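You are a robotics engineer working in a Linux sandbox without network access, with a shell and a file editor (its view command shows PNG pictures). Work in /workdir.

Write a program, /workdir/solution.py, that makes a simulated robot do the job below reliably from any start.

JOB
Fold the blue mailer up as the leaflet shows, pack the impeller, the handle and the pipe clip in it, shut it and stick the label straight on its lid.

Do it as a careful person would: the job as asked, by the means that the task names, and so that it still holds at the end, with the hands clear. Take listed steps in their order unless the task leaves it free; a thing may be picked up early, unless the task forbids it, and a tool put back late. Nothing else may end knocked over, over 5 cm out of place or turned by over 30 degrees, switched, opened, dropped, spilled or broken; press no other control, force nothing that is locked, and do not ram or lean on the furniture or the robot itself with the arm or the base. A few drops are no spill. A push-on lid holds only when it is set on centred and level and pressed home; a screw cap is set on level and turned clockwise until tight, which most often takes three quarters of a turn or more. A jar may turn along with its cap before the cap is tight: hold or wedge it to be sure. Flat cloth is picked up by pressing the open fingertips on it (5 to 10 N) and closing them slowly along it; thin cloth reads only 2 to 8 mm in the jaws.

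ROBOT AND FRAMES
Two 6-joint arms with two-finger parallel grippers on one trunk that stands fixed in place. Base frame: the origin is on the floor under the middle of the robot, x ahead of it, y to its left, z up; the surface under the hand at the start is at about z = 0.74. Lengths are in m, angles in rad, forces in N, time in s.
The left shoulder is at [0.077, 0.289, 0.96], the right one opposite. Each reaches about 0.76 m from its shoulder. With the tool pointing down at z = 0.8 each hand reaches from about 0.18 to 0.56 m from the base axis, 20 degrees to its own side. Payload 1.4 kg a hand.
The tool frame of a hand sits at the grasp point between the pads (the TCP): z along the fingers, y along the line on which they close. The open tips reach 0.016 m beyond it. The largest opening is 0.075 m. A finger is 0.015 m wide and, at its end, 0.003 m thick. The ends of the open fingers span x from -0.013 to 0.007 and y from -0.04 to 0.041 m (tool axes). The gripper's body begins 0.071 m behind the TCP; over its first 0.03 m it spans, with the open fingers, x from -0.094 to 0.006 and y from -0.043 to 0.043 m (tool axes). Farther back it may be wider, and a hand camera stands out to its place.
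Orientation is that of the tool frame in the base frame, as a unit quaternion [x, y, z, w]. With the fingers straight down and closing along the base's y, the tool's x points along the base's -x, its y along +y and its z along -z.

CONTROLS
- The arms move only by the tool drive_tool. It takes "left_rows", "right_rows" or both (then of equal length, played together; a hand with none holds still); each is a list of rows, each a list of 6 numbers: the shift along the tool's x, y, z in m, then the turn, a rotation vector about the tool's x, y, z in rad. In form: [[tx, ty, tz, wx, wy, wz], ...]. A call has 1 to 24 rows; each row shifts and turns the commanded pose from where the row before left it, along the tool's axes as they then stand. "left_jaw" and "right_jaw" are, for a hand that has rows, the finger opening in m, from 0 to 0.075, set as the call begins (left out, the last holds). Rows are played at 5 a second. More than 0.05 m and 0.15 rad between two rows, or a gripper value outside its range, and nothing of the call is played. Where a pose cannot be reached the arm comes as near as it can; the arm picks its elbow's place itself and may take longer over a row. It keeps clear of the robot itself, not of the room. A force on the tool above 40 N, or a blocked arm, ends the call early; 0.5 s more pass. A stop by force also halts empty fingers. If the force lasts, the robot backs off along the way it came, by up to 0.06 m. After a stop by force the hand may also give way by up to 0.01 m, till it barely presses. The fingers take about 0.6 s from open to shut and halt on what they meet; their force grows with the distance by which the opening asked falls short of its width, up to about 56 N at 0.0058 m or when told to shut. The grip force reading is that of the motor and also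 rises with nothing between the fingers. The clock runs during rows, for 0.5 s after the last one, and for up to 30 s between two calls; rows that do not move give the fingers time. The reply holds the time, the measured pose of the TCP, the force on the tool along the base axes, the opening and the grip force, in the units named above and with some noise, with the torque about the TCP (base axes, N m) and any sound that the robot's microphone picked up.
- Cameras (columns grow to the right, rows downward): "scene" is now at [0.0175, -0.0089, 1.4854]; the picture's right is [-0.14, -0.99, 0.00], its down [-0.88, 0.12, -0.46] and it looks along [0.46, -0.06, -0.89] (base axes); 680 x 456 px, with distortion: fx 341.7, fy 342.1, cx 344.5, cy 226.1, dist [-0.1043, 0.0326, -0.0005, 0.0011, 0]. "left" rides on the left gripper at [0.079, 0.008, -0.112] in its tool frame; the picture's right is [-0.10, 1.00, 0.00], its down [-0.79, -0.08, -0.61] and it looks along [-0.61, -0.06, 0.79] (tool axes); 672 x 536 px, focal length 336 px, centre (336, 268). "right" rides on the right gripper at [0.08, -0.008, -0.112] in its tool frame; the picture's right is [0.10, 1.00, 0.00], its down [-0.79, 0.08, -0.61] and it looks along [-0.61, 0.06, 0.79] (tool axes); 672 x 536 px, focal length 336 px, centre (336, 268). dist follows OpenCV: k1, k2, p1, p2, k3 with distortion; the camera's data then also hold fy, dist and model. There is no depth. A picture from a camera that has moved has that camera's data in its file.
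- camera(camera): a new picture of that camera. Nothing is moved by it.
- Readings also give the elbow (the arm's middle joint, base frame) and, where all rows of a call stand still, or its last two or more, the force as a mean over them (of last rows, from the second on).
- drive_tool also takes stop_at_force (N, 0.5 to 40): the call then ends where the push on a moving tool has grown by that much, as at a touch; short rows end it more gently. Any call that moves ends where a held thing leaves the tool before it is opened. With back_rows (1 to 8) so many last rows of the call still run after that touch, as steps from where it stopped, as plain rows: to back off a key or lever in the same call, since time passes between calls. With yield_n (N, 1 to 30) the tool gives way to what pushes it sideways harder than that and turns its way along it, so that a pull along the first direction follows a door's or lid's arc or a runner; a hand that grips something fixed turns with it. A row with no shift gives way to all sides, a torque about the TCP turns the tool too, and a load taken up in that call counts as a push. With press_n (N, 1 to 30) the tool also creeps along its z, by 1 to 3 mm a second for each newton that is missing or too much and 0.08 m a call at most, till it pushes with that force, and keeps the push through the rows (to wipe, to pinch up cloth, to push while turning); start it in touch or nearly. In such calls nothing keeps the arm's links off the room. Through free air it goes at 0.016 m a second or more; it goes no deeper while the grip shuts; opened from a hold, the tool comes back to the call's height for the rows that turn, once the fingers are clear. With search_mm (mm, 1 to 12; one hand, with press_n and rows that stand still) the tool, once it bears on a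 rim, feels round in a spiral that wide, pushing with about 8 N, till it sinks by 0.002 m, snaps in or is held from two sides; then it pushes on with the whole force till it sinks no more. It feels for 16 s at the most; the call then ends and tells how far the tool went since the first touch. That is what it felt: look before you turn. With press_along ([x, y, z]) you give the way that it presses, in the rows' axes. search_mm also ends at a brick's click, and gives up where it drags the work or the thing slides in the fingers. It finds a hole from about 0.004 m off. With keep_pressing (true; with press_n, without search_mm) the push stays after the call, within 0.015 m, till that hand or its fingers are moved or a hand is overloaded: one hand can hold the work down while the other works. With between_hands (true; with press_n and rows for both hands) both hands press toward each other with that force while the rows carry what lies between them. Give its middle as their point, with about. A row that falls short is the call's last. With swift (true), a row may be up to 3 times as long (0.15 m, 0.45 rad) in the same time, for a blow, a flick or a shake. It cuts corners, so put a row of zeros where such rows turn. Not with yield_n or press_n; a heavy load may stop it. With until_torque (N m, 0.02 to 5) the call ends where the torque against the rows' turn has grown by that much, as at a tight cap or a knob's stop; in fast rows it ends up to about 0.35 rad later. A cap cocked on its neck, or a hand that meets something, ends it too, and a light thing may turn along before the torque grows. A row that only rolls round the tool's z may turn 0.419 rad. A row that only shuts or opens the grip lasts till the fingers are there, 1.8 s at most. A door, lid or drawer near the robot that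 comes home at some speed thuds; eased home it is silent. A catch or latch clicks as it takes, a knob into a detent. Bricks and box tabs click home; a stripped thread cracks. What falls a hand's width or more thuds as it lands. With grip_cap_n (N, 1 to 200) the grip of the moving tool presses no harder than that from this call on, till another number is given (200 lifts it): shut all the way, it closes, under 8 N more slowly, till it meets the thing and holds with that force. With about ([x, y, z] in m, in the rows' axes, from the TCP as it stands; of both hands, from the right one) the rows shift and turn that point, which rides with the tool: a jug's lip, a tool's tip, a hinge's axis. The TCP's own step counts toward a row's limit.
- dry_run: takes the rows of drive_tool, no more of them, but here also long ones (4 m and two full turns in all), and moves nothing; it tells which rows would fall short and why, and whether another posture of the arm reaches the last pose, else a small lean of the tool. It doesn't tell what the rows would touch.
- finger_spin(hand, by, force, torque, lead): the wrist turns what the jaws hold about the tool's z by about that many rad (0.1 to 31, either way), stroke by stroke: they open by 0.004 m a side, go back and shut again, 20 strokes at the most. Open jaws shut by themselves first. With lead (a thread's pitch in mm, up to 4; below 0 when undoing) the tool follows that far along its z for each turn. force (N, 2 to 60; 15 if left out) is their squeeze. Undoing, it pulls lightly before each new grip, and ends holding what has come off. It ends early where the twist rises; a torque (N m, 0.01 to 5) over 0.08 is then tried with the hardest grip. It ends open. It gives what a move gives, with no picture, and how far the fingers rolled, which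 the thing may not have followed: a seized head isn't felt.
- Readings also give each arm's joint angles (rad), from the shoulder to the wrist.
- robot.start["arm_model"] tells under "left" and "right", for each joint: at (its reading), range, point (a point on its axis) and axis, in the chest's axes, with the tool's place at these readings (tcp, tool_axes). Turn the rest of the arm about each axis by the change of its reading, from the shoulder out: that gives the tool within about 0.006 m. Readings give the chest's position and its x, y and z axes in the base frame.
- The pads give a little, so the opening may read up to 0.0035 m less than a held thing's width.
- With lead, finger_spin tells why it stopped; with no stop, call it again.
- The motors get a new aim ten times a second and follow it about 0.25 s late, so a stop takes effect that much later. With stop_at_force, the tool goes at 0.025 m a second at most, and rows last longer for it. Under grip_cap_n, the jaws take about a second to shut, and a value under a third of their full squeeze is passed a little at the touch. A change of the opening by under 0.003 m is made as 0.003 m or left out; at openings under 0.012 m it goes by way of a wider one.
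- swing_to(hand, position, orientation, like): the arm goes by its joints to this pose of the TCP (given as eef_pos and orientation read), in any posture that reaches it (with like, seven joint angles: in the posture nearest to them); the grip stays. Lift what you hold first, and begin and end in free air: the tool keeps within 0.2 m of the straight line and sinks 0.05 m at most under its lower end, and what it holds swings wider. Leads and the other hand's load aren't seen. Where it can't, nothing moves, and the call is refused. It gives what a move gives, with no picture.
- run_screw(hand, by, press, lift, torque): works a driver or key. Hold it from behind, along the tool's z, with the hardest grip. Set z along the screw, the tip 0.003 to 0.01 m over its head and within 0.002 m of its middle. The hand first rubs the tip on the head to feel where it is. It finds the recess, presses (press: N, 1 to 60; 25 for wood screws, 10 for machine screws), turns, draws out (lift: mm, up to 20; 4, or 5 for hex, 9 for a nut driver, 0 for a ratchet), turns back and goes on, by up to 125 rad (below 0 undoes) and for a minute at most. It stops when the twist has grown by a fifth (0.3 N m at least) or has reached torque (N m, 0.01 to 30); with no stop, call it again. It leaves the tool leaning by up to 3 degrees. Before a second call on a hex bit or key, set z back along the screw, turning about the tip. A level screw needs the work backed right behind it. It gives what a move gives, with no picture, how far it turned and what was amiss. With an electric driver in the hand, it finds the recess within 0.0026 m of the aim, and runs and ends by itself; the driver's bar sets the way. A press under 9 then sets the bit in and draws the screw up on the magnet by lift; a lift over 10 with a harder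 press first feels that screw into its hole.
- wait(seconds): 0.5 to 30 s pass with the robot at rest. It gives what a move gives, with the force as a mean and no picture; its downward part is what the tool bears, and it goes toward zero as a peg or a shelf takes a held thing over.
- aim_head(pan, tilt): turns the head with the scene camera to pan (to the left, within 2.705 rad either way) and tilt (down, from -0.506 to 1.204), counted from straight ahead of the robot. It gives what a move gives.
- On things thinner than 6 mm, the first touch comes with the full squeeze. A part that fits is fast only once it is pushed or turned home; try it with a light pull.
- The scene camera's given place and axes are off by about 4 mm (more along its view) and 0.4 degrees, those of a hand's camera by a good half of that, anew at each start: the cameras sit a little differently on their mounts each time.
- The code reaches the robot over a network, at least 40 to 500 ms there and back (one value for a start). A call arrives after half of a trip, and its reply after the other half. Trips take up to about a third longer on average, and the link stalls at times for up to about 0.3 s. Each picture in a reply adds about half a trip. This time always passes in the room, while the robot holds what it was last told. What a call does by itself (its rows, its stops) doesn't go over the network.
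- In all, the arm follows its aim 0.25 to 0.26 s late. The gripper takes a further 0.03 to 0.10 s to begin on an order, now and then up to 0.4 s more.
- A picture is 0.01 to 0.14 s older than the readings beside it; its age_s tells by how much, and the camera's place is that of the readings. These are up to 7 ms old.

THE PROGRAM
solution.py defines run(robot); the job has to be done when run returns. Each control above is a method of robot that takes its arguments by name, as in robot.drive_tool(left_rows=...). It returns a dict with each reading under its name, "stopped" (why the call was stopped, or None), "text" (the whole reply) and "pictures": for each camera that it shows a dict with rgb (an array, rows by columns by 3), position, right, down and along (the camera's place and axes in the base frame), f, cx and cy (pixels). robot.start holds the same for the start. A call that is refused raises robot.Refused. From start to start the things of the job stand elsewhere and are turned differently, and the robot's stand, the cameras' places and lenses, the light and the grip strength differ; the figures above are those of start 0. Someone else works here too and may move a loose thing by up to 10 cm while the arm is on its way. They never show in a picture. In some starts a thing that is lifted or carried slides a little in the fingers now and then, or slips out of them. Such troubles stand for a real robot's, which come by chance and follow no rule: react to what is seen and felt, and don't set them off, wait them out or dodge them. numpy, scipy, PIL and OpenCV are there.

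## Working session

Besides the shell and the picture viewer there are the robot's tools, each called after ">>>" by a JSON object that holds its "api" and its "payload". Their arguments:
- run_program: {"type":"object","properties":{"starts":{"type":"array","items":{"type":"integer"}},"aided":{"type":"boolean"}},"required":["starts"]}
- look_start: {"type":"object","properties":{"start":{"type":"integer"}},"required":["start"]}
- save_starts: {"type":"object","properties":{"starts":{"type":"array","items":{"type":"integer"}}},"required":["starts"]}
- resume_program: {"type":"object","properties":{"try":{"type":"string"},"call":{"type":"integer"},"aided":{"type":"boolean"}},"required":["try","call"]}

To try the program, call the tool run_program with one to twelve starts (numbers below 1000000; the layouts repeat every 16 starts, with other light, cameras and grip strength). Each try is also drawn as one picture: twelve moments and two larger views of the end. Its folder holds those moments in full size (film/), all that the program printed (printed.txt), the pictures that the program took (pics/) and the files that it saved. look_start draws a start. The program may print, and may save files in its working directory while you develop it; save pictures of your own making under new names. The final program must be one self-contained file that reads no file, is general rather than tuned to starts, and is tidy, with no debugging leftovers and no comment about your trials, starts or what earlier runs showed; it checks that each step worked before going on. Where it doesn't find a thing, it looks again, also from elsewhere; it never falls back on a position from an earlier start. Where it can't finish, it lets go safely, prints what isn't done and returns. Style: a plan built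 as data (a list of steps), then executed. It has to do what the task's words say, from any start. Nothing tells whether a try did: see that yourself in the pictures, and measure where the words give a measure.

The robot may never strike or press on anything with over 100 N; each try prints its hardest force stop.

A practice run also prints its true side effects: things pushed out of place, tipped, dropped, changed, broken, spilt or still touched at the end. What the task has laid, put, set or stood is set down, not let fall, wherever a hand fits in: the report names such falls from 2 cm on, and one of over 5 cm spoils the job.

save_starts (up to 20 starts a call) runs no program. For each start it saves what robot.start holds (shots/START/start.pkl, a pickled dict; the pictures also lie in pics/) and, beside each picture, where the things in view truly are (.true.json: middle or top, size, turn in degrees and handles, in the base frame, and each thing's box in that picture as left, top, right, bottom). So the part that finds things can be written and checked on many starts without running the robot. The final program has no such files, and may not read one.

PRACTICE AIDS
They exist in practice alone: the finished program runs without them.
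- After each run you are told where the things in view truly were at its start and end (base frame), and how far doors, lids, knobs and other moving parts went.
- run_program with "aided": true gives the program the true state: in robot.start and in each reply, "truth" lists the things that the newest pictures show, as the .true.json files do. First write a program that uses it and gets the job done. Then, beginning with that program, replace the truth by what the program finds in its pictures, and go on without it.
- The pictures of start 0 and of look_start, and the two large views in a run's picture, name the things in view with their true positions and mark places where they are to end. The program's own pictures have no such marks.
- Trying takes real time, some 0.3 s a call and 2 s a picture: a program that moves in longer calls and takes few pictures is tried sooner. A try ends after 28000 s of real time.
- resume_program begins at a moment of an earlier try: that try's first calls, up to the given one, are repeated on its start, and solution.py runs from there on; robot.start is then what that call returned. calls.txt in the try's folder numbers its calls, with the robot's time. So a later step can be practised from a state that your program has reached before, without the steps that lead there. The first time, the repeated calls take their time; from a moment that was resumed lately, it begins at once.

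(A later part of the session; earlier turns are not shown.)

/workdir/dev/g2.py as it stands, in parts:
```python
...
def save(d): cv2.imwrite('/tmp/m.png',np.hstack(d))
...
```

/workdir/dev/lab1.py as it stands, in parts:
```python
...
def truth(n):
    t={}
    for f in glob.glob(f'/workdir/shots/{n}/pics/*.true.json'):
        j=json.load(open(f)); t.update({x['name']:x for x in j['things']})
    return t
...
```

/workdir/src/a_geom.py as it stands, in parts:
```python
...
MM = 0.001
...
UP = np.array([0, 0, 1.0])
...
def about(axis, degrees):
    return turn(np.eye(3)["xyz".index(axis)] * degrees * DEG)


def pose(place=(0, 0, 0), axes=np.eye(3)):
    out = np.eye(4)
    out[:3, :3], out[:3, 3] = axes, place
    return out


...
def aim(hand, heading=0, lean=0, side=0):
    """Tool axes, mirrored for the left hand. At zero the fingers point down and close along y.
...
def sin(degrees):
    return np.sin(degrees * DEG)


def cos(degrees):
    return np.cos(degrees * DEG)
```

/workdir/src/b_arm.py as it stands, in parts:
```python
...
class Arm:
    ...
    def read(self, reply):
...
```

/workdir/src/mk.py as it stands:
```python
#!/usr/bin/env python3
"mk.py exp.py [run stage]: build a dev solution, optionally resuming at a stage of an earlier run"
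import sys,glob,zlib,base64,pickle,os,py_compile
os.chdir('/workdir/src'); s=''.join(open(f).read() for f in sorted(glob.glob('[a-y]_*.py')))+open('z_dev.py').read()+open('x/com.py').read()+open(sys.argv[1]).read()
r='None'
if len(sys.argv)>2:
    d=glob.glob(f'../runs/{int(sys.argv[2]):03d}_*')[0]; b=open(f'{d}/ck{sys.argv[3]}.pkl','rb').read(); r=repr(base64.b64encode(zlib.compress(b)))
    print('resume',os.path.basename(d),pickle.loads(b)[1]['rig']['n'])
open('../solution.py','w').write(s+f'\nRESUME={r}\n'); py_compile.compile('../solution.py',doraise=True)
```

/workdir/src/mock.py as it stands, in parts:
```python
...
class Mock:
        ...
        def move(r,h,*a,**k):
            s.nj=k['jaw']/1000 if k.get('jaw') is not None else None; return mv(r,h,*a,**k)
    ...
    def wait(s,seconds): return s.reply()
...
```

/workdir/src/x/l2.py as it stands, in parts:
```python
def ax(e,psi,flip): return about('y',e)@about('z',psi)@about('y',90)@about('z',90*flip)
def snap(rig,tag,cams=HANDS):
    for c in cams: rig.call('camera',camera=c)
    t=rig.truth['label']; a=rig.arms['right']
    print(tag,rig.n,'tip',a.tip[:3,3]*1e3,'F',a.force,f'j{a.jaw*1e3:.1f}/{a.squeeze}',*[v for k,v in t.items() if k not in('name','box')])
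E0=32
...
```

>>> {"api": "resume_program", "payload": {"try": "080_start12", "call": 22, "aided": true}}

```text
start 12: the program ran to its end; ended at 56 s after 22 calls; force stops 0; side effects: wp label is still touched; picture: runs/081_start12/film.png
truly, at the start (base frame, m): blue mailer middle [0.272, 0.047, 0.741], turned -117.0 degrees; impeller middle [0.475, 0.272, 0.748], turned 91.0 degrees; blue mailer inside top [0.276, 0.045, 0.743], turned -117.0 degrees; handle middle [0.223, 0.278, 0.748], turned -165.0 degrees; pipe clip middle [0.334, 0.328, 0.748], turned -176.0 degrees; label middle [0.42, -0.373, 0.815], turned -98.0 degrees; blue mailer right outer wall middle [0.217, -0.062, 0.741], turned to -0.0 degrees (shut 90.0, open 0.0); blue mailer right back ear middle [0.302, -0.091, 0.741], turned to 0.0 degrees (shut 90.0, open 0.0); blue mailer right wall top middle [0.2, -0.096, 0.741], turned to 0.0 degrees (shut 90.0, open 0.0); blue mailer back wall middle [0.353, 0.006, 0.741], turned to -0.0 degrees (shut 90.0, open 0.0); blue mailer right inner wall middle [0.184, -0.128, 0.741], turned to 0.0 degrees (shut 90.0, open 0.0); blue mailer front wall middle [0.192, 0.088, 0.741], turned to 0.0 degrees (shut 90.0, open 0.0); blue mailer right lid wing middle [0.386, -0.125, 0.741], turned to 0.0 degrees (shut 90.0, open 0.0); blue mailer left inner wall middle [0.361, 0.223, 0.741], turned to 0.0 degrees (shut 90.0, open 0.0); blue mailer left wall top middle [0.344, 0.19, 0.741], turned to 0.0 degrees (shut 90.0, open 0.0); blue mailer lid middle [0.433, -0.034, 0.741], turned to -0.0 degrees (shut 90.0, open 0.0)
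truly, at the end (base frame, m): blue mailer middle [0.272, 0.047, 0.741], turned -117.0 degrees; impeller middle [0.475, 0.272, 0.748], turned 91.0 degrees; blue mailer inside top [0.276, 0.045, 0.743], turned -117.0 degrees; handle middle [0.223, 0.278, 0.748], turned -165.0 degrees; pipe clip middle [0.334, 0.328, 0.748], turned -176.0 degrees; label middle [0.438, -0.377, 0.846], turned -98.0 degrees; label feeder middle [0.466, -0.38, 0.79], turned -98.0 degrees; blue mailer right lid wing middle [0.386, -0.125, 0.741], turned to 0.0 degrees (shut 90.0, open 0.0); blue mailer right back ear middle [0.302, -0.091, 0.741], turned to 0.0 degrees (shut 90.0, open 0.0); blue mailer lid middle [0.433, -0.034, 0.741], turned to -0.0 degrees (shut 90.0, open 0.0); blue mailer tuck flap middle [0.509, -0.072, 0.741], turned to -0.0 degrees (shut 90.0, open 0.0); blue mailer back wall middle [0.353, 0.006, 0.741], turned to -0.0 degrees (shut 90.0, open 0.0); blue mailer right wall top middle [0.2, -0.096, 0.741], turned to 0.0 degrees (shut 90.0, open 0.0); blue mailer right outer wall middle [0.217, -0.062, 0.741], turned to -0.0 degrees (shut 90.0, open 0.0); blue mailer right inner wall middle [0.184, -0.128, 0.741], turned to 0.0 degrees (shut 90.0, open 0.0); blue mailer left lid wing middle [0.478, 0.058, 0.741], turned to 0.0 degrees (shut 90.0, open 0.0)
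truly, parts that move: blue mailer right outer wall turns from 90 (shut) to 0 (open) degrees: -0 at the start, -0 to -0 on the way, -0 at the end; blue mailer right back ear turns from 90 (shut) to 0 (open) degrees: 0 at the start, 0 to 0 on the way, 0 at the end; blue mailer right wall top turns from 90 (shut) to 0 (open) degrees: 0 at the start, 0 to 0 on the way, 0 at the end; blue mailer back wall turns from 90 (shut) to 0 (open) degrees: -0 at the start, -0 to -0 on the way, -0 at the end; blue mailer right inner wall turns from 90 (shut) to 0 (open) degrees: 0 at the start, 0 to 0 on the way, 0 at the end; blue mailer front wall turns from 90 (shut) to 0 (open) degrees: 0 at the start, 0 to 0 on the way, 0 at the end; blue mailer right lid wing turns from 90 (shut) to 0 (open) degrees: 0 at the start, 0 to 0 on the way, 0 at the end; blue mailer left inner wall turns from 90 (shut) to 0 (open) degrees: 0 at the start, 0 to 0 on the way, 0 at the end
== 2 peel @22 t=33.9
turn 45 24 tip [ 402.3 -369.3  828.2] F [-6.5  2.2  4.2] j0.0/54.5 [0.42, -0.373, 0.825] [0.1, 0.091, 0.0] -98.0 0 [0.814, 0.836]
turn 60 26 tip [ 405.1 -369.6  832.7] F [-9.3  4.4 10.8] j0.0/54.2 [0.42, -0.373, 0.828] [0.1, 0.091, 0.0] -98.0 0 [0.814, 0.842]
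turn 75 28 tip [ 409.1 -370.4  834.2] F [-5.   2.8  5.7] j0.0/54.7 [0.42, -0.373, 0.829] [0.1, 0.091, 0.0] -98.0 0 [0.814, 0.845]
turn 90 30 tip [ 412.6 -370.7  837.5] F [-4.3  3.1  4.8] j0.0/54.4 [0.42, -0.373, 0.83] [0.1, 0.091, 0.0] -98.0 0 [0.814, 0.846]
pull 4 32 tip [ 412.4 -370.9  837.9] F [-1.   3.   0.5] j0.0/55.1 [0.42, -0.373, 0.83] [0.1, 0.091, 0.0] -98.0 0 [0.814, 0.846]
peel 10 35 tip [ 413.3 -371.1  838.4] F [-5.8  2.2 -1.9] j0.0/54.3 [0.42, -0.373, 0.83] [0.1, 0.091, 0.0] -98.0 0 [0.814, 0.846]
peel 20 38 tip [ 414.3 -371.5  838.9] F [-5.3  4.1 -5.8] j0.0/54.2 [0.42, -0.374, 0.83] [0.1, 0.091, 0.0] -98.0 0 [0.814, 0.846]
peel 35 41 tip [ 420.6 -373.   847.6] F [-7.6  2.7 -8.6] j0.0/54.4 [0.425, -0.375, 0.836] [0.1, 0.091, 0.0] -98.0 4 [0.819, 0.854]
peel 50 44 tip [ 433.9 -374.7  862.5] F [-8.2  3.2 -9.4] j0.0/54.0 [0.438, -0.377, 0.846] [0.1, 0.091, 0.0] -98.0 12 [0.824, 0.869]
== 3 stop @44 t=55.6
```

```bash
cd /workdir; ls runs/081_start12/pics | grep png | tr '\n' ' '; python3 - <<'EOF'
from PIL import Image
import glob,numpy as np
fs=sorted(glob.glob('/workdir/runs/081_start12/pics/*.png'))
L=[f for f in fs if f.endswith('left.png')][-3:]; R=[f for f in fs if f.endswith('right.png')]; R=[R[-8],R[-5],R[-1]]
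g=Image.new('RGB',(3*520,2*420))
for k,f in enumerate(L): g.paste(Image.open(f).rotate(180).crop((130,130,350,310)).resize((520,420),Image.BICUBIC),(k*520,0))
for k,f in enumerate(R): g.paste(Image.open(f).rotate(180).crop((200,230,580,536)).resize((520,420),Image.BICUBIC),(k*520,420))
g.save('/tmp/m.png')
EOF
```

```text
028_right.png 030_right.png 032_right.png 035_right.png 037_right.png 039_right.png 042_left.png 043_right.png 045_left.png 046_right.png 049_left.png 050_right.png 052_left.png 053_right.png 
```

View /tmp/m.png

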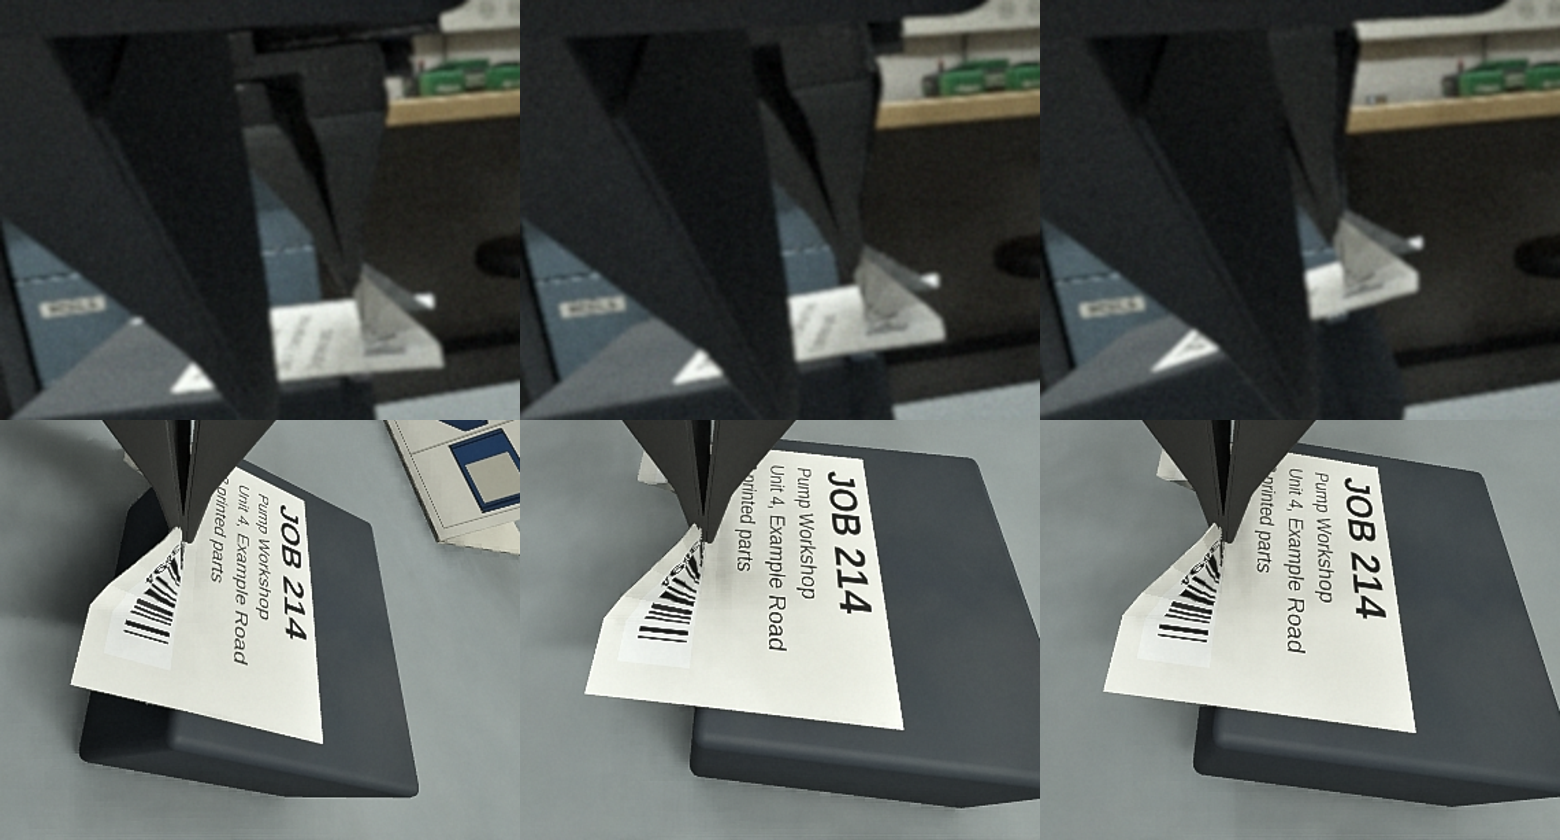

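```bash
cd /workdir/src; cat >> x/l2.py <<'EOF'
def peel(rig):
    h='right'; L=rig.L; r=0.0125; e=E0; rig.wait(0.5)
    def P(s=0,z=0): return L@pose((0.023-s-r*cos(e),0,z+0.001+r*sin(e)),ax(e,0,-1))
    rig.move(h,P(),step=3,settle=2); snap(rig,'at',['right'])
    rig.move(h,P(),jaw=0,rest=6); snap(rig,'shut',['right'])
    for s in(8,16,24,34,46,60,80):
        rig.move(h,P(s*MM),step=3,loaded=True); snap(rig,f'pull {s}',['right']); print(rig.truth['label feeder']['centre'])
    snap(rig,'end')
DEV=[(init,),(lab,),(peel,),(stop,)]
EOF
./mk.py x/l2.py 80 2; python3 mock.py 12; sed -n 17,24p ../runs/080_start12/calls.txt | cut -c1-120
```

```text
resume 080_start12 22
== 2 peel @22 r:bent -13@29-37(241,-336,80)
EXC Trouble("the right hand can't reach [0.32, -0.358, 0.819]") [('peel', 1640), ('move', 31), ('move', 913), ('commands', 21), ('commands', 174)]
17 31.1 s drive_tool
18 31.3 s camera
19 31.6 s camera
20 33.9 s drive_tool
21 34.1 s camera
22 34.4 s camera
23 35.9 s drive_tool
24 36.1 s camera
```

```bash
cd /workdir/src; python3 - <<'EOF'
s=open('x/l2.py').read()
s=s.replace("""for s in(8,16,24,34,46,60,80):
        rig.move(h,P(s*MM),step=3,loaded=True);""","""for s in(2,4,6,8,10,13,16):
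        rig.move(h,P(2*MM),force=-s*L[:3,0],step=3,loaded=True,rest=4);""")
open('x/l2.py','w').write(s)
EOF
./mk.py x/l2.py 80 2; python3 mock.py 12
```

```text
resume 080_start12 22
== 2 peel @22
== 3 stop @43
```

>>> {"api": "resume_program", "payload": {"try": "080_start12", "call": 19, "aided": true}}

```text
start 12: the program ran to its end; ended at 54 s after 23 calls; force stops 0; side effects: wp label is still touched; picture: runs/082_start12/film.png
truly, at the start (base frame, m): blue mailer middle [0.272, 0.047, 0.741], turned -117.0 degrees; impeller middle [0.475, 0.272, 0.748], turned 91.0 degrees; blue mailer inside top [0.276, 0.045, 0.743], turned -117.0 degrees; handle middle [0.223, 0.278, 0.748], turned -165.0 degrees; pipe clip middle [0.334, 0.328, 0.748], turned -176.0 degrees; label middle [0.42, -0.373, 0.815], turned -98.0 degrees; blue mailer right outer wall middle [0.217, -0.062, 0.741], turned to -0.0 degrees (shut 90.0, open 0.0); blue mailer right back ear middle [0.302, -0.091, 0.741], turned to 0.0 degrees (shut 90.0, open 0.0); blue mailer right wall top middle [0.2, -0.096, 0.741], turned to 0.0 degrees (shut 90.0, open 0.0); blue mailer back wall middle [0.353, 0.006, 0.741], turned to -0.0 degrees (shut 90.0, open 0.0); blue mailer right inner wall middle [0.184, -0.128, 0.741], turned to 0.0 degrees (shut 90.0, open 0.0); blue mailer front wall middle [0.192, 0.088, 0.741], turned to 0.0 degrees (shut 90.0, open 0.0); blue mailer right lid wing middle [0.386, -0.125, 0.741], turned to 0.0 degrees (shut 90.0, open 0.0); blue mailer left inner wall middle [0.361, 0.223, 0.741], turned to 0.0 degrees (shut 90.0, open 0.0); blue mailer left wall top middle [0.344, 0.19, 0.741], turned to 0.0 degrees (shut 90.0, open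 0.0); blue mailer lid middle [0.433, -0.034, 0.741], turned to -0.0 degrees (shut 90.0, open 0.0)
truly, at the end (base frame, m): blue mailer middle [0.272, 0.047, 0.741], turned -117.0 degrees; impeller middle [0.475, 0.272, 0.748], turned 91.0 degrees; blue mailer inside top [0.276, 0.045, 0.743], turned -117.0 degrees; handle middle [0.223, 0.278, 0.748], turned -165.0 degrees; pipe clip middle [0.334, 0.328, 0.748], turned -176.0 degrees; label middle [0.42, -0.373, 0.823], turned -98.0 degrees; label feeder middle [0.457, -0.379, 0.777], turned -98.0 degrees; blue mailer right lid wing middle [0.386, -0.125, 0.741], turned to 0.0 degrees (shut 90.0, open 0.0); blue mailer right back ear middle [0.302, -0.091, 0.741], turned to 0.0 degrees (shut 90.0, open 0.0); blue mailer lid middle [0.433, -0.034, 0.741], turned to -0.0 degrees (shut 90.0, open 0.0); blue mailer tuck flap middle [0.509, -0.072, 0.741], turned to -0.0 degrees (shut 90.0, open 0.0); blue mailer back wall middle [0.353, 0.006, 0.741], turned to -0.0 degrees (shut 90.0, open 0.0); blue mailer right wall top middle [0.2, -0.096, 0.741], turned to 0.0 degrees (shut 90.0, open 0.0); blue mailer right outer wall middle [0.217, -0.062, 0.741], turned to -0.0 degrees (shut 90.0, open 0.0); blue mailer right inner wall middle [0.184, -0.128, 0.741], turned to 0.0 degrees (shut 90.0, open 0.0); blue mailer left lid wing middle [0.478, 0.058, 0.741], turned to 0.0 degrees (shut 90.0, open 0.0)
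truly, parts that move: blue mailer right outer wall turns from 90 (shut) to 0 (open) degrees: -0 at the start, -0 to -0 on the way, -0 at the end; blue mailer right back ear turns from 90 (shut) to 0 (open) degrees: 0 at the start, 0 to 0 on the way, 0 at the end; blue mailer right wall top turns from 90 (shut) to 0 (open) degrees: 0 at the start, 0 to 0 on the way, 0 at the end; blue mailer back wall turns from 90 (shut) to 0 (open) degrees: -0 at the start, -0 to -0 on the way, -0 at the end; blue mailer right inner wall turns from 90 (shut) to 0 (open) degrees: 0 at the start, 0 to 0 on the way, 0 at the end; blue mailer front wall turns from 90 (shut) to 0 (open) degrees: 0 at the start, 0 to 0 on the way, 0 at the end; blue mailer right lid wing turns from 90 (shut) to 0 (open) degrees: 0 at the start, 0 to 0 on the way, 0 at the end; blue mailer left inner wall turns from 90 (shut) to 0 (open) degrees: 0 at the start, 0 to 0 on the way, 0 at the end
== 2 peel @22 t=33.9
at 27 tip [ 398.8 -368.7  819.8] F [-1.2  1.4 -0.2] j30.1/0.0 [0.42, -0.373, 0.815] [0.1, 0.091, 0.0] -98.0 0 [0.814, 0.816]
shut 29 tip [ 400.8 -368.6  824.9] F [-1.3  0.7  2.9] j0.0/54.6 [0.42, -0.373, 0.823] [0.1, 0.091, 0.0] -98.0 0 [0.814, 0.831]
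pull 2 31 tip [ 400.3 -368.7  825.2] F [ 6.7 -0.7  0.1] j0.0/54.0 [0.42, -0.373, 0.823] [0.1, 0.091, 0.0] -98.0 0 [0.814, 0.831]
[0.457, -0.379, 0.777]
pull 4 33 tip [ 398.3 -369.1  823.8] F [ 7.4 -0.6  0.8] j0.0/54.5 [0.42, -0.373, 0.823] [0.1, 0.091, 0.0] -98.0 0 [0.814, 0.831]
[0.457, -0.379, 0.777]
pull 6 35 tip [ 397.5 -368.6  823.3] F [ 8.6 -2.2  0.1] j0.0/54.8 [0.42, -0.373, 0.823] [0.1, 0.091, 0.0] -98.0 0 [0.814, 0.831]
[0.457, -0.379, 0.777]
pull 8 37 tip [ 397.2 -368.5  823.2] F [ 9.4 -2.2 -0.4] j0.0/54.5 [0.42, -0.373, 0.823] [0.1, 0.091, 0.0] -98.0 0 [0.814, 0.831]
[0.457, -0.379, 0.777]
pull 10 39 tip [ 396.7 -369.4  823. ] F [11.1 -2.2 -0.5] j0.0/54.1 [0.42, -0.373, 0.823] [0.1, 0.091, 0.0] -98.0 0 [0.814, 0.831]
[0.457, -0.379, 0.777]
pull 13 41 tip [ 396.  -369.5  822.6] F [15.4 -1.8  1. ] j0.0/54.4 [0.42, -0.373, 0.823] [0.1, 0.091, 0.0] -98.0 0 [0.814, 0.831]
[0.457, -0.379, 0.777]
pull 16 43 tip [ 394.9 -369.3  820.9] F [15.4 -3.4  0.3] j0.0/54.5 [0.42, -0.373, 0.823] [0.1, 0.091, 0.0] -98.0 0 [0.814, 0.831]
[0.457, -0.379, 0.777]
end 45 tip [ 394.9 -369.3  820.9] F [15.4 -3.4  0.3] j0.0/54.5 [0.42, -0.373, 0.823] [0.1, 0.091, 0.0] -98.0 0 [0.814, 0.831]
== 3 stop @45 t=53.1
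```

```bash
cd /workdir/src; cat >> x/l2.py <<'EOF'
def peel(rig):
    h='right'; L=rig.L; r=0.018; e=E0; rig.wait(0.5)
    def P(s=0,z=0,y=0.04): return L@pose((0.0303-s-r*cos(e),y,z+0.001+r*sin(e)),ax(e,0,-1))
    rig.move(h,[P(0.012,-0.002,0),P(0.012,-0.002),P(0,-0.003)],step=6,settle=2); snap(rig,'at',['right'])
    rig.move(h,P(),jaw=0,rest=6); snap(rig,'shut',['right'])
    for f in(2,4,6,8,10):
        rig.move(h,P(0,0.003),force=f*UP,step=3,loaded=True,rest=4); snap(rig,f'pull {f}',['right']); print(rig.truth['label feeder']['centre'])
        if rig.truth['label']['foot_top_z'][1]>0.838: break
    for s in(15,30,50,70):
        rig.move(h,P(-s*MM*0.15,s*MM,0.04-s*MM*0.4),force=2*UP,step=3,loaded=True); snap(rig,f'peel {s}',['right']); print(rig.truth['label feeder']['centre'])
    snap(rig,'end')
DEV=[(init,),(lab,),(peel,),(stop,)]
EOF
./mk.py x/l2.py 80 2; python3 mock.py 12
```

```text
resume 080_start12 22
== 2 peel @22
== 3 stop @47
```

>>> {"api": "resume_program", "payload": {"try": "080_start12", "call": 19, "aided": true}}

```text
start 12: the program ran to its end; ended at 63 s after 27 calls; force stops 0; side effects: wp label is still touched; picture: runs/083_start12/film.png
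truly, at the start (base frame, m): blue mailer middle [0.272, 0.047, 0.741], turned -117.0 degrees; impeller middle [0.475, 0.272, 0.748], turned 91.0 degrees; blue mailer inside top [0.276, 0.045, 0.743], turned -117.0 degrees; handle middle [0.223, 0.278, 0.748], turned -165.0 degrees; pipe clip middle [0.334, 0.328, 0.748], turned -176.0 degrees; label middle [0.42, -0.373, 0.815], turned -98.0 degrees; blue mailer right outer wall middle [0.217, -0.062, 0.741], turned to -0.0 degrees (shut 90.0, open 0.0); blue mailer right back ear middle [0.302, -0.091, 0.741], turned to 0.0 degrees (shut 90.0, open 0.0); blue mailer right wall top middle [0.2, -0.096, 0.741], turned to 0.0 degrees (shut 90.0, open 0.0); blue mailer back wall middle [0.353, 0.006, 0.741], turned to -0.0 degrees (shut 90.0, open 0.0); blue mailer right inner wall middle [0.184, -0.128, 0.741], turned to 0.0 degrees (shut 90.0, open 0.0); blue mailer front wall middle [0.192, 0.088, 0.741], turned to 0.0 degrees (shut 90.0, open 0.0); blue mailer right lid wing middle [0.386, -0.125, 0.741], turned to 0.0 degrees (shut 90.0, open 0.0); blue mailer left inner wall middle [0.361, 0.223, 0.741], turned to 0.0 degrees (shut 90.0, open 0.0); blue mailer left wall top middle [0.344, 0.19, 0.741], turned to 0.0 degrees (shut 90.0, open 0.0); blue mailer lid middle [0.433, -0.034, 0.741], turned to -0.0 degrees (shut 90.0, open 0.0)
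truly, at the end (base frame, m): blue mailer middle [0.272, 0.047, 0.741], turned -117.0 degrees; impeller middle [0.475, 0.272, 0.748], turned 91.0 degrees; blue mailer inside top [0.276, 0.045, 0.743], turned -117.0 degrees; handle middle [0.223, 0.278, 0.748], turned -165.0 degrees; pipe clip middle [0.334, 0.328, 0.748], turned -176.0 degrees; label middle [0.423, -0.403, 0.886], turned -105.0 degrees; blue mailer right lid wing middle [0.386, -0.125, 0.741], turned to 0.0 degrees (shut 90.0, open 0.0); label feeder middle [0.456, -0.378, 0.777], turned -98.0 degrees; blue mailer right back ear middle [0.302, -0.091, 0.741], turned to 0.0 degrees (shut 90.0, open 0.0); blue mailer lid middle [0.433, -0.034, 0.741], turned to -0.0 degrees (shut 90.0, open 0.0); blue mailer tuck flap middle [0.509, -0.072, 0.741], turned to -0.0 degrees (shut 90.0, open 0.0); blue mailer back wall middle [0.353, 0.006, 0.741], turned to -0.0 degrees (shut 90.0, open 0.0); blue mailer right wall top middle [0.2, -0.096, 0.741], turned to 0.0 degrees (shut 90.0, open 0.0); blue mailer right outer wall middle [0.217, -0.062, 0.741], turned to -0.0 degrees (shut 90.0, open 0.0); blue mailer right inner wall middle [0.184, -0.128, 0.741], turned to 0.0 degrees (shut 90.0, open 0.0); blue mailer left lid wing middle [0.478, 0.058, 0.741], turned to 0.0 degrees (shut 90.0, open 0.0)
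truly, parts that move: blue mailer right outer wall turns from 90 (shut) to 0 (open) degrees: -0 at the start, -0 to -0 on the way, -0 at the end; blue mailer right back ear turns from 90 (shut) to 0 (open) degrees: 0 at the start, 0 to 0 on the way, 0 at the end; blue mailer right wall top turns from 90 (shut) to 0 (open) degrees: 0 at the start, 0 to 0 on the way, 0 at the end; blue mailer back wall turns from 90 (shut) to 0 (open) degrees: -0 at the start, -0 to -0 on the way, -0 at the end; blue mailer right inner wall turns from 90 (shut) to 0 (open) degrees: 0 at the start, 0 to 0 on the way, 0 at the end; blue mailer front wall turns from 90 (shut) to 0 (open) degrees: 0 at the start, 0 to 0 on the way, 0 at the end; blue mailer right lid wing turns from 90 (shut) to 0 (open) degrees: 0 at the start, 0 to 0 on the way, 0 at the end; blue mailer left inner wall turns from 90 (shut) to 0 (open) degrees: 0 at the start, 0 to 0 on the way, 0 at the end
== 2 peel @22 t=33.9
at 27 tip [ 409.3 -329.5  822.1] F [ 0.7  0.7 -3.1] j30.1/0.0 [0.42, -0.373, 0.815] [0.1, 0.091, 0.0] -98.0 0 [0.814, 0.816]
shut 29 tip [ 409.8 -329.4  823.7] F [ 2.5  0.2 -0.3] j0.0/54.8 [0.42, -0.374, 0.823] [0.1, 0.091, 0.0] -98.0 0 [0.814, 0.832]
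pull 2 31 tip [ 410.  -328.7  824.4] F [ 6.8 -1.6 -5.2] j0.0/54.9 [0.42, -0.374, 0.823] [0.1, 0.091, 0.0] -98.0 0 [0.814, 0.832]
[0.457, -0.379, 0.777]
pull 4 33 tip [ 409.9 -328.7  825. ] F [ 6.  -1.5 -6.4] j0.0/54.7 [0.42, -0.374, 0.823] [0.1, 0.091, 0.0] -98.0 0 [0.814, 0.832]
[0.457, -0.379, 0.777]
pull 6 35 tip [ 409.8 -328.7  825.5] F [ 4.3 -2.5 -2.4] j0.0/55.2 [0.42, -0.374, 0.823] [0.1, 0.091, 0.0] -98.0 0 [0.814, 0.832]
[0.457, -0.379, 0.777]
pull 8 37 tip [ 410.  -329.3  826. ] F [ 2.7 -1.9 -6.6] j0.0/55.0 [0.42, -0.373, 0.823] [0.1, 0.091, 0.0] -98.0 0 [0.814, 0.832]
[0.457, -0.379, 0.777]
pull 10 39 tip [ 410.2 -329.9  826.1] F [ 2.9  0.  -5.7] j0.0/54.8 [0.42, -0.373, 0.823] [0.1, 0.091, 0.0] -98.0 0 [0.814, 0.832]
[0.457, -0.378, 0.777]
peel 15 41 tip [ 408.1 -331.9  832. ] F [-1.7  1.3 -1.5] j0.0/54.1 [0.42, -0.375, 0.828] [0.1, 0.091, 0.0] -98.0 9 [0.815, 0.841]
[0.456, -0.378, 0.777]
peel 30 43 tip [ 417.4 -343.6  865.8] F [-0.2  0.7 -3.8] j0.0/54.1 [0.422, -0.386, 0.846] [0.1, 0.091, 0.0] -103.0 40 [0.815, 0.877]
[0.456, -0.378, 0.777]
peel 50 45 tip [ 418.9 -352.1  886.6] F [-0.2  0.7 -2.5] j0.0/54.8 [0.422, -0.393, 0.864] [0.1, 0.091, 0.0] -105.0 43 [0.83, 0.899]
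[0.456, -0.378, 0.777]
peel 70 47 tip [ 419.8 -361.4  907.6] F [ 0.   0.6 -2.8] j0.0/54.5 [0.423, -0.403, 0.885] [0.1, 0.091, 0.0] -105.0 43 [0.851, 0.92]
[0.456, -0.378, 0.777]
end 49 tip [ 419.8 -361.4  907.6] F [ 0.   0.6 -2.8] j0.0/54.5 [0.423, -0.403, 0.886] [0.1, 0.091, 0.0] -105.0 43 [0.851, 0.92]
== 3 stop @49 t=62.0
```

```bash
cd /workdir; python3 - <<'EOF'
from PIL import Image
import glob,numpy as np
fs=sorted(glob.glob('/workdir/runs/083_start12/pics/*.png'))
L=[f for f in fs if f.endswith('left.png')][-1:]; R=[f for f in fs if f.endswith('right.png')]; R=[R[1],R[-6],R[-5],R[-4],R[-3]]
g=Image.new('RGB',(3*500,2*400))
for k,f in enumerate(R): g.paste(Image.open(f).rotate(180).crop((150,170,600,536)).resize((500,400),Image.BICUBIC),(k%3*500,k//3*400))
g.paste(Image.open(L[0]).rotate(180).crop((100,50,400,290)).resize((500,400),Image.BICUBIC),(1000,400))
g.save('/tmp/m.png')
EOF
```

```text
(no output)
```

View /tmp/m.png

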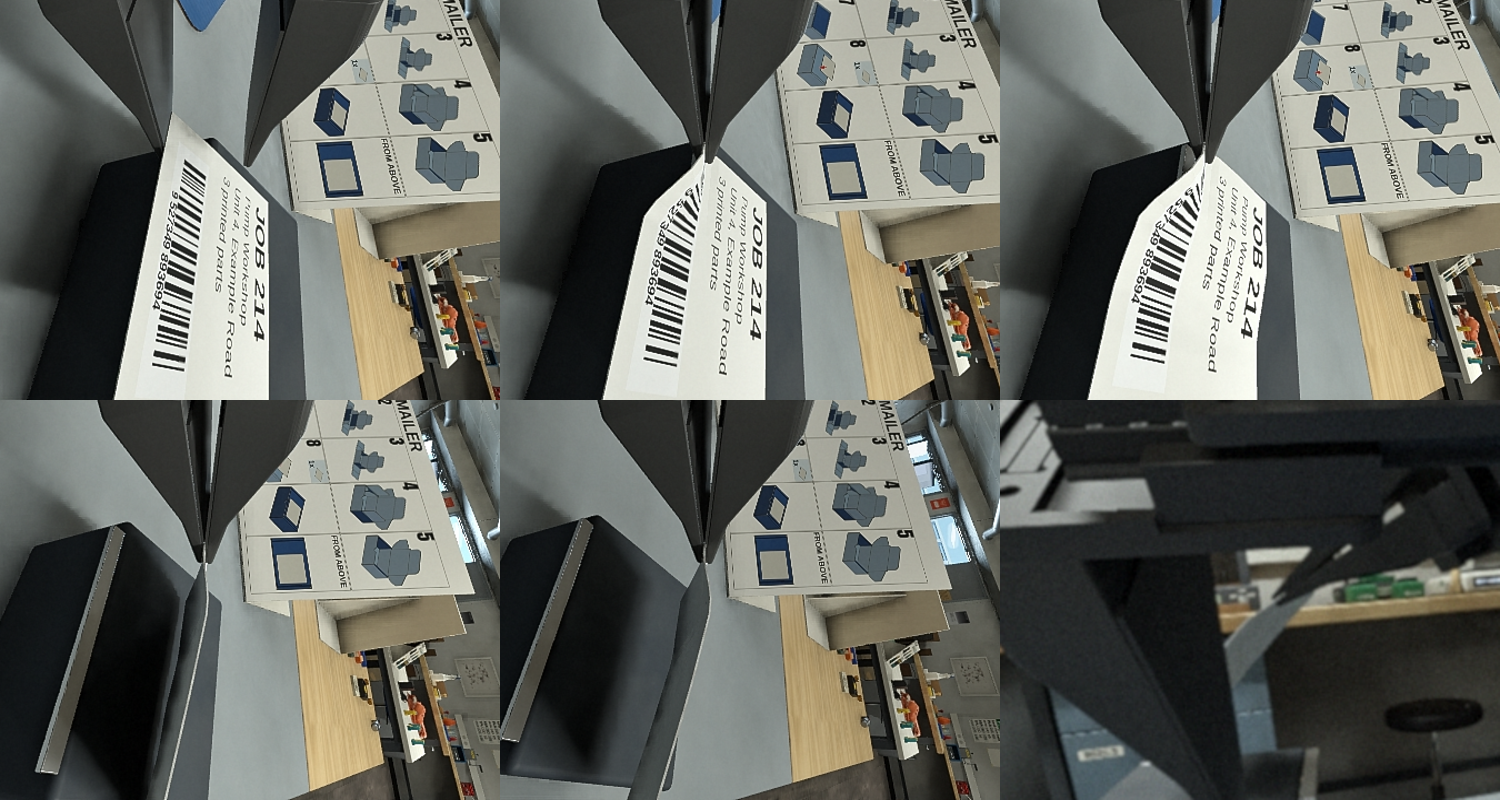

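```bash
cd /workdir/src; tail -2 ../runs/083_start12/calls.txt; cat >> x/l2.py <<'EOF'
def lay(rig):
    h='right'; rig.move('left',[pose((0.36,0.1,0.95),aim('left',60,15)),pose((0.45,0.06,0.80),aim('left',95,50))])
    def P(x,z,e=32): return pose((0.39+x*MM,0.0,0.743+z*MM),about('z',5)@ax(e,0,-1))
    rig.move(h,[pose((0.42,-0.2,0.92),ax(32,0,-1)),P(20,110),P(20,70)],loaded=True,settle=1); snap(rig,'over')
    for x,z in((20,56),(15,46),(8,33),(3,21),(0,12)):
        rig.move(h,P(x,z),step=4,loaded=True,settle=1); snap(rig,f'lay {z}',['left'])
    rig.move(h,P(0,15),jaw=10,rest=4); snap(rig,'open')
    for k in(8,20,40):
        rig.move(h,P(-k*0.6,15+k*0.2)@pose((0,0,-k*MM*0.3)),step=3); snap(rig,f'back {k}')
DEV=[(init,),(lab,),(peel,),(lay,),(stop,)]
EOF
./mk.py x/l2.py 83 3; python3 mock.py 12
```

```text
45 62.5 s camera
46 62.7 s camera
resume 083_start12 49
== 3 lay @49
== 4 stop @75
```

>>> {"api": "resume_program", "payload": {"try": "083_start12", "call": 46, "aided": true}}

```text
start 12: the program ran to its end; ended at 99 s after 30 calls; force stops 0; side effects: wp label is still touched; picture: runs/084_start12/film.png
truly, at the start (base frame, m): blue mailer middle [0.272, 0.047, 0.741], turned -117.0 degrees; impeller middle [0.475, 0.272, 0.748], turned 91.0 degrees; blue mailer inside top [0.276, 0.045, 0.743], turned -117.0 degrees; handle middle [0.223, 0.278, 0.748], turned -165.0 degrees; pipe clip middle [0.334, 0.328, 0.748], turned -176.0 degrees; label middle [0.42, -0.373, 0.815], turned -98.0 degrees; blue mailer right outer wall middle [0.217, -0.062, 0.741], turned to -0.0 degrees (shut 90.0, open 0.0); blue mailer right back ear middle [0.302, -0.091, 0.741], turned to 0.0 degrees (shut 90.0, open 0.0); blue mailer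 right wall top middle [0.2, -0.096, 0.741], turned to 0.0 degrees (shut 90.0, open 0.0); blue mailer back wall middle [0.353, 0.006, 0.741], turned to -0.0 degrees (shut 90.0, open 0.0); blue mailer right inner wall middle [0.184, -0.128, 0.741], turned to 0.0 degrees (shut 90.0, open 0.0); blue mailer front wall middle [0.192, 0.088, 0.741], turned to 0.0 degrees (shut 90.0, open 0.0); blue mailer right lid wing middle [0.386, -0.125, 0.741], turned to 0.0 degrees (shut 90.0, open 0.0); blue mailer left inner wall middle [0.361, 0.223, 0.741], turned to 0.0 degrees (shut 90.0, open 0.0); blue mailer left wall top middle [0.344, 0.19, 0.741], turned to 0.0 degrees (shut 90.0, open 0.0); blue mailer lid middle [0.433, -0.034, 0.741], turned to -0.0 degrees (shut 90.0, open 0.0)
truly, at the end (base frame, m): blue mailer middle [0.247, 0.055, 0.742], turned -121.0 degrees; impeller middle [0.475, 0.272, 0.748], turned 91.0 degrees; handle middle [0.223, 0.278, 0.748], turned -165.0 degrees; pipe clip middle [0.334, 0.328, 0.748], turned -176.0 degrees; label middle [0.383, -0.045, 0.751], turned -90.0 degrees; blue mailer back wall middle [0.325, 0.008, 0.742], turned to -0.0 degrees (shut 90.0, open 0.0); blue mailer left lid wing middle [0.453, 0.05, 0.742], turned to 0.1 degrees (shut 90.0, open 0.0); blue mailer lid middle [0.401, -0.038, 0.741], turned to 0.0 degrees (shut 90.0, open 0.0); blue mailer left back ear middle [0.38, 0.103, 0.742], turned to 0.2 degrees (shut 90.0, open 0.0); blue mailer right back ear middle [0.267, -0.086, 0.742], turned to 0.1 degrees (shut 90.0, open 0.0); blue mailer right lid wing middle [0.348, -0.126, 0.742], turned to 0.0 degrees (shut 90.0, open 0.0); blue mailer tuck flap middle [0.474, -0.082, 0.742], turned to 0.2 degrees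 (shut 90.0, open 0.0); blue mailer right outer wall middle [0.184, -0.05, 0.742], turned to 0.0 degrees (shut 90.0, open 0.0); blue mailer left outer wall middle [0.31, 0.159, 0.742], turned to 0.1 degrees (shut 90.0, open 0.0); blue mailer left wall top middle [0.33, 0.191, 0.742], turned to 0.0 degrees (shut 90.0, open 0.0); blue mailer right wall top middle [0.164, -0.082, 0.742], turned to 0.1 degrees (shut 90.0, open 0.0)
truly, parts that move: blue mailer right outer wall turns from 90 (shut) to 0 (open) degrees: -0 at the start, -0 to -0 on the way, 0 at the end; blue mailer right back ear turns from 90 (shut) to 0 (open) degrees: 0 at the start, 0 to 0.1 on the way, 0.1 at the end; blue mailer right wall top turns from 90 (shut) to 0 (open) degrees: 0 at the start, 0 to 0.1 on the way, 0.1 at the end; blue mailer back wall turns from 90 (shut) to 0 (open) degrees: -0 at the start, -0 to -0 on the way, -0 at the end; blue mailer right inner wall turns from 90 (shut) to 0 (open) degrees: 0 at the start, 0 to 0 on the way, 0 at the end; blue mailer front wall turns from 90 (shut) to 0 (open) degrees: 0 at the start, 0 to 0 on the way, 0 at the end; blue mailer right lid wing turns from 90 (shut) to 0 (open) degrees: 0 at the start, 0 to 0 on the way, 0 at the end; blue mailer left inner wall turns from 90 (shut) to 0 (open) degrees: 0 at the start, 0 to 0 on the way, 0 at the end
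== 3 lay @49 t=62.0
over 54 tip [410.2  -1.1 814.4] F [-1.9 -2.9  1.5] j0.0/54.3 [0.424, -0.042, 0.784] [0.1, 0.091, 0.0] -92.0 45 [0.749, 0.818]
lay 56 57 tip [409.5   0.1 798.3] F [-1.2 -2.5  1.4] j0.0/53.6 [0.427, -0.042, 0.77] [0.1, 0.091, 0.0] -89.0 36 [0.743, 0.798]
lay 46 59 tip [405.8  -0.1 788.8] F [ 0.  -0.3  2.3] j0.0/53.8 [0.427, -0.041, 0.766] [0.1, 0.091, 0.0] -88.0 27 [0.743, 0.788]
lay 33 61 tip [398.5  -0.5 776.4] F [0.9 0.2 1.6] j0.0/54.1 [0.422, -0.042, 0.759] [0.1, 0.091, 0.0] -87.0 16 [0.743, 0.776]
lay 21 64 tip [392.8  -0.1 764.3] F [-0.6 -1.   2.1] j0.0/54.4 [0.417, -0.041, 0.753] [0.1, 0.091, 0.0] -86.0 5 [0.743, 0.763]
lay 12 67 tip [392.8  -0.5 761. ] F [-3.1 -3.3  4.9] j0.0/53.9 [0.415, -0.041, 0.751] [0.1, 0.091, 0.0] -87.0 2 [0.743, 0.76]
open 70 tip [391.7  -0.5 759.7] F [ 1.9  2.7 -2.3] j9.9/0.0 [0.414, -0.041, 0.748] [0.1, 0.091, 0.0] -87.0 0 [0.743, 0.754]
back 8 73 tip [384.1   0.1 760. ] F [ 2.5  1.5 -3.7] j9.9/0.1 [0.407, -0.043, 0.749] [0.1, 0.091, 0.0] -88.0 0 [0.743, 0.754]
back 20 76 tip [372.6  -0.8 760.8] F [ 1.8  1.7 -2.9] j9.9/0.1 [0.394, -0.044, 0.749] [0.1, 0.091, 0.0] -89.0 0 [0.743, 0.755]
back 40 79 tip [358.3  -2.2 768.7] F [ 1.9  1.9 -3.6] j9.9/0.1 [0.383, -0.045, 0.751] [0.1, 0.091, 0.0] -90.0 0 [0.743, 0.76]
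== 4 stop @79 t=98.2
```

```bash
cd /workdir; python3 - <<'EOF'
from PIL import Image
import glob,numpy as np
fs=sorted(glob.glob('/workdir/runs/084_start12/pics/*.png'))
L=[f for f in fs if f.endswith('left.png')][-10:]; R=[f for f in fs if f.endswith('right.png')][-5:]
g=Image.new('RGB',(4*400,2*330))
for k,f in enumerate([L[0],L[2],L[5],L[9]]): g.paste(Image.open(f).rotate(180).crop((170,130,570,460)),(k*400,0))
for k,f in enumerate([R[0],R[1],R[2],R[4]]): g.paste(Image.open(f).rotate(180).crop((180,206,580,536)),(k*400,330))
g.save('/tmp/m.png')
EOF
```

```text
(no output)
```

View /tmp/m.png

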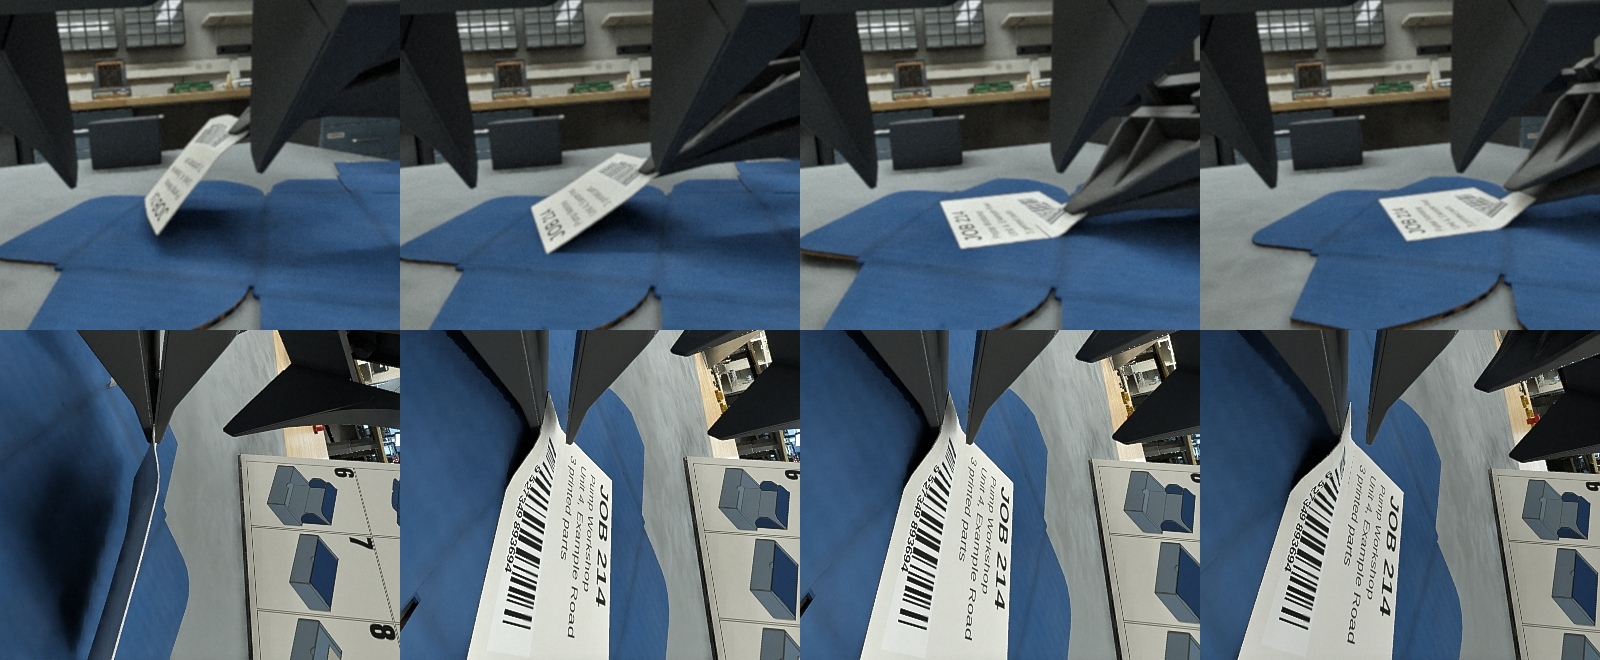

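```bash
cd /workdir/src; tail -1 ../runs/084_start12/calls.txt; cat >> x/l2.py <<'EOF'
def free(rig):
    h='right'; R=aim('left',95,30)
    rig.move('left',[pose((0.44,0.04,0.83),R),pose((0.40,-0.03,0.80),R),pose((0.40,-0.03,0.755),R)],jaw=0,settle=1)
    rig.move('left',pose((0.40,-0.03,0.743),R),force=-4*UP,step=3); rig.move('left',pose((0.40,-0.03,0.743),R),force=-20*UP); snap(rig,'held',['right'])
    g=rig.arms[h].tip
    for f in(2,4,6,9,12):
        rig.move(h,g,force=-f*g[:3,2],rest=4); snap(rig,f'pull {f}',['right'])
        if np.linalg.norm((rig.arms[h].tip-g)[:3,3])>0.012: break
    rig.move(h,g@pose((0,0,-0.04)),step=4); snap(rig,'out')
DEV=[(init,),(lab,),(peel,),(lay,),(free,),(stop,)]
EOF
./mk.py x/l2.py 84 4; python3 mock.py 12
```

```text
76 98.6 s camera
resume 084_start12 79
== 4 free @79 l:carm 1@81-81(146,-14,3) r:carm 2@83-93(93,-9,31) r:clink 10@87-93(96,-8,29)
== 5 stop @96
```

```bash
cd /workdir/src; sed -i "s/pose((0.40,-0.03,/pose((0.408,-0.045,/g; s/R=aim('left',95,30)/R=aim('left',85,25,0)/; s/force=-20\*UP); snap(rig,'held'/force=-15*UP); snap(rig,'held'/" x/l2.py; ./mk.py x/l2.py 84 4; python3 mock.py 12
```

```text
resume 084_start12 79
== 4 free @79 r:clink 10@87-93(96,-8,29)
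== 5 stop @96
```

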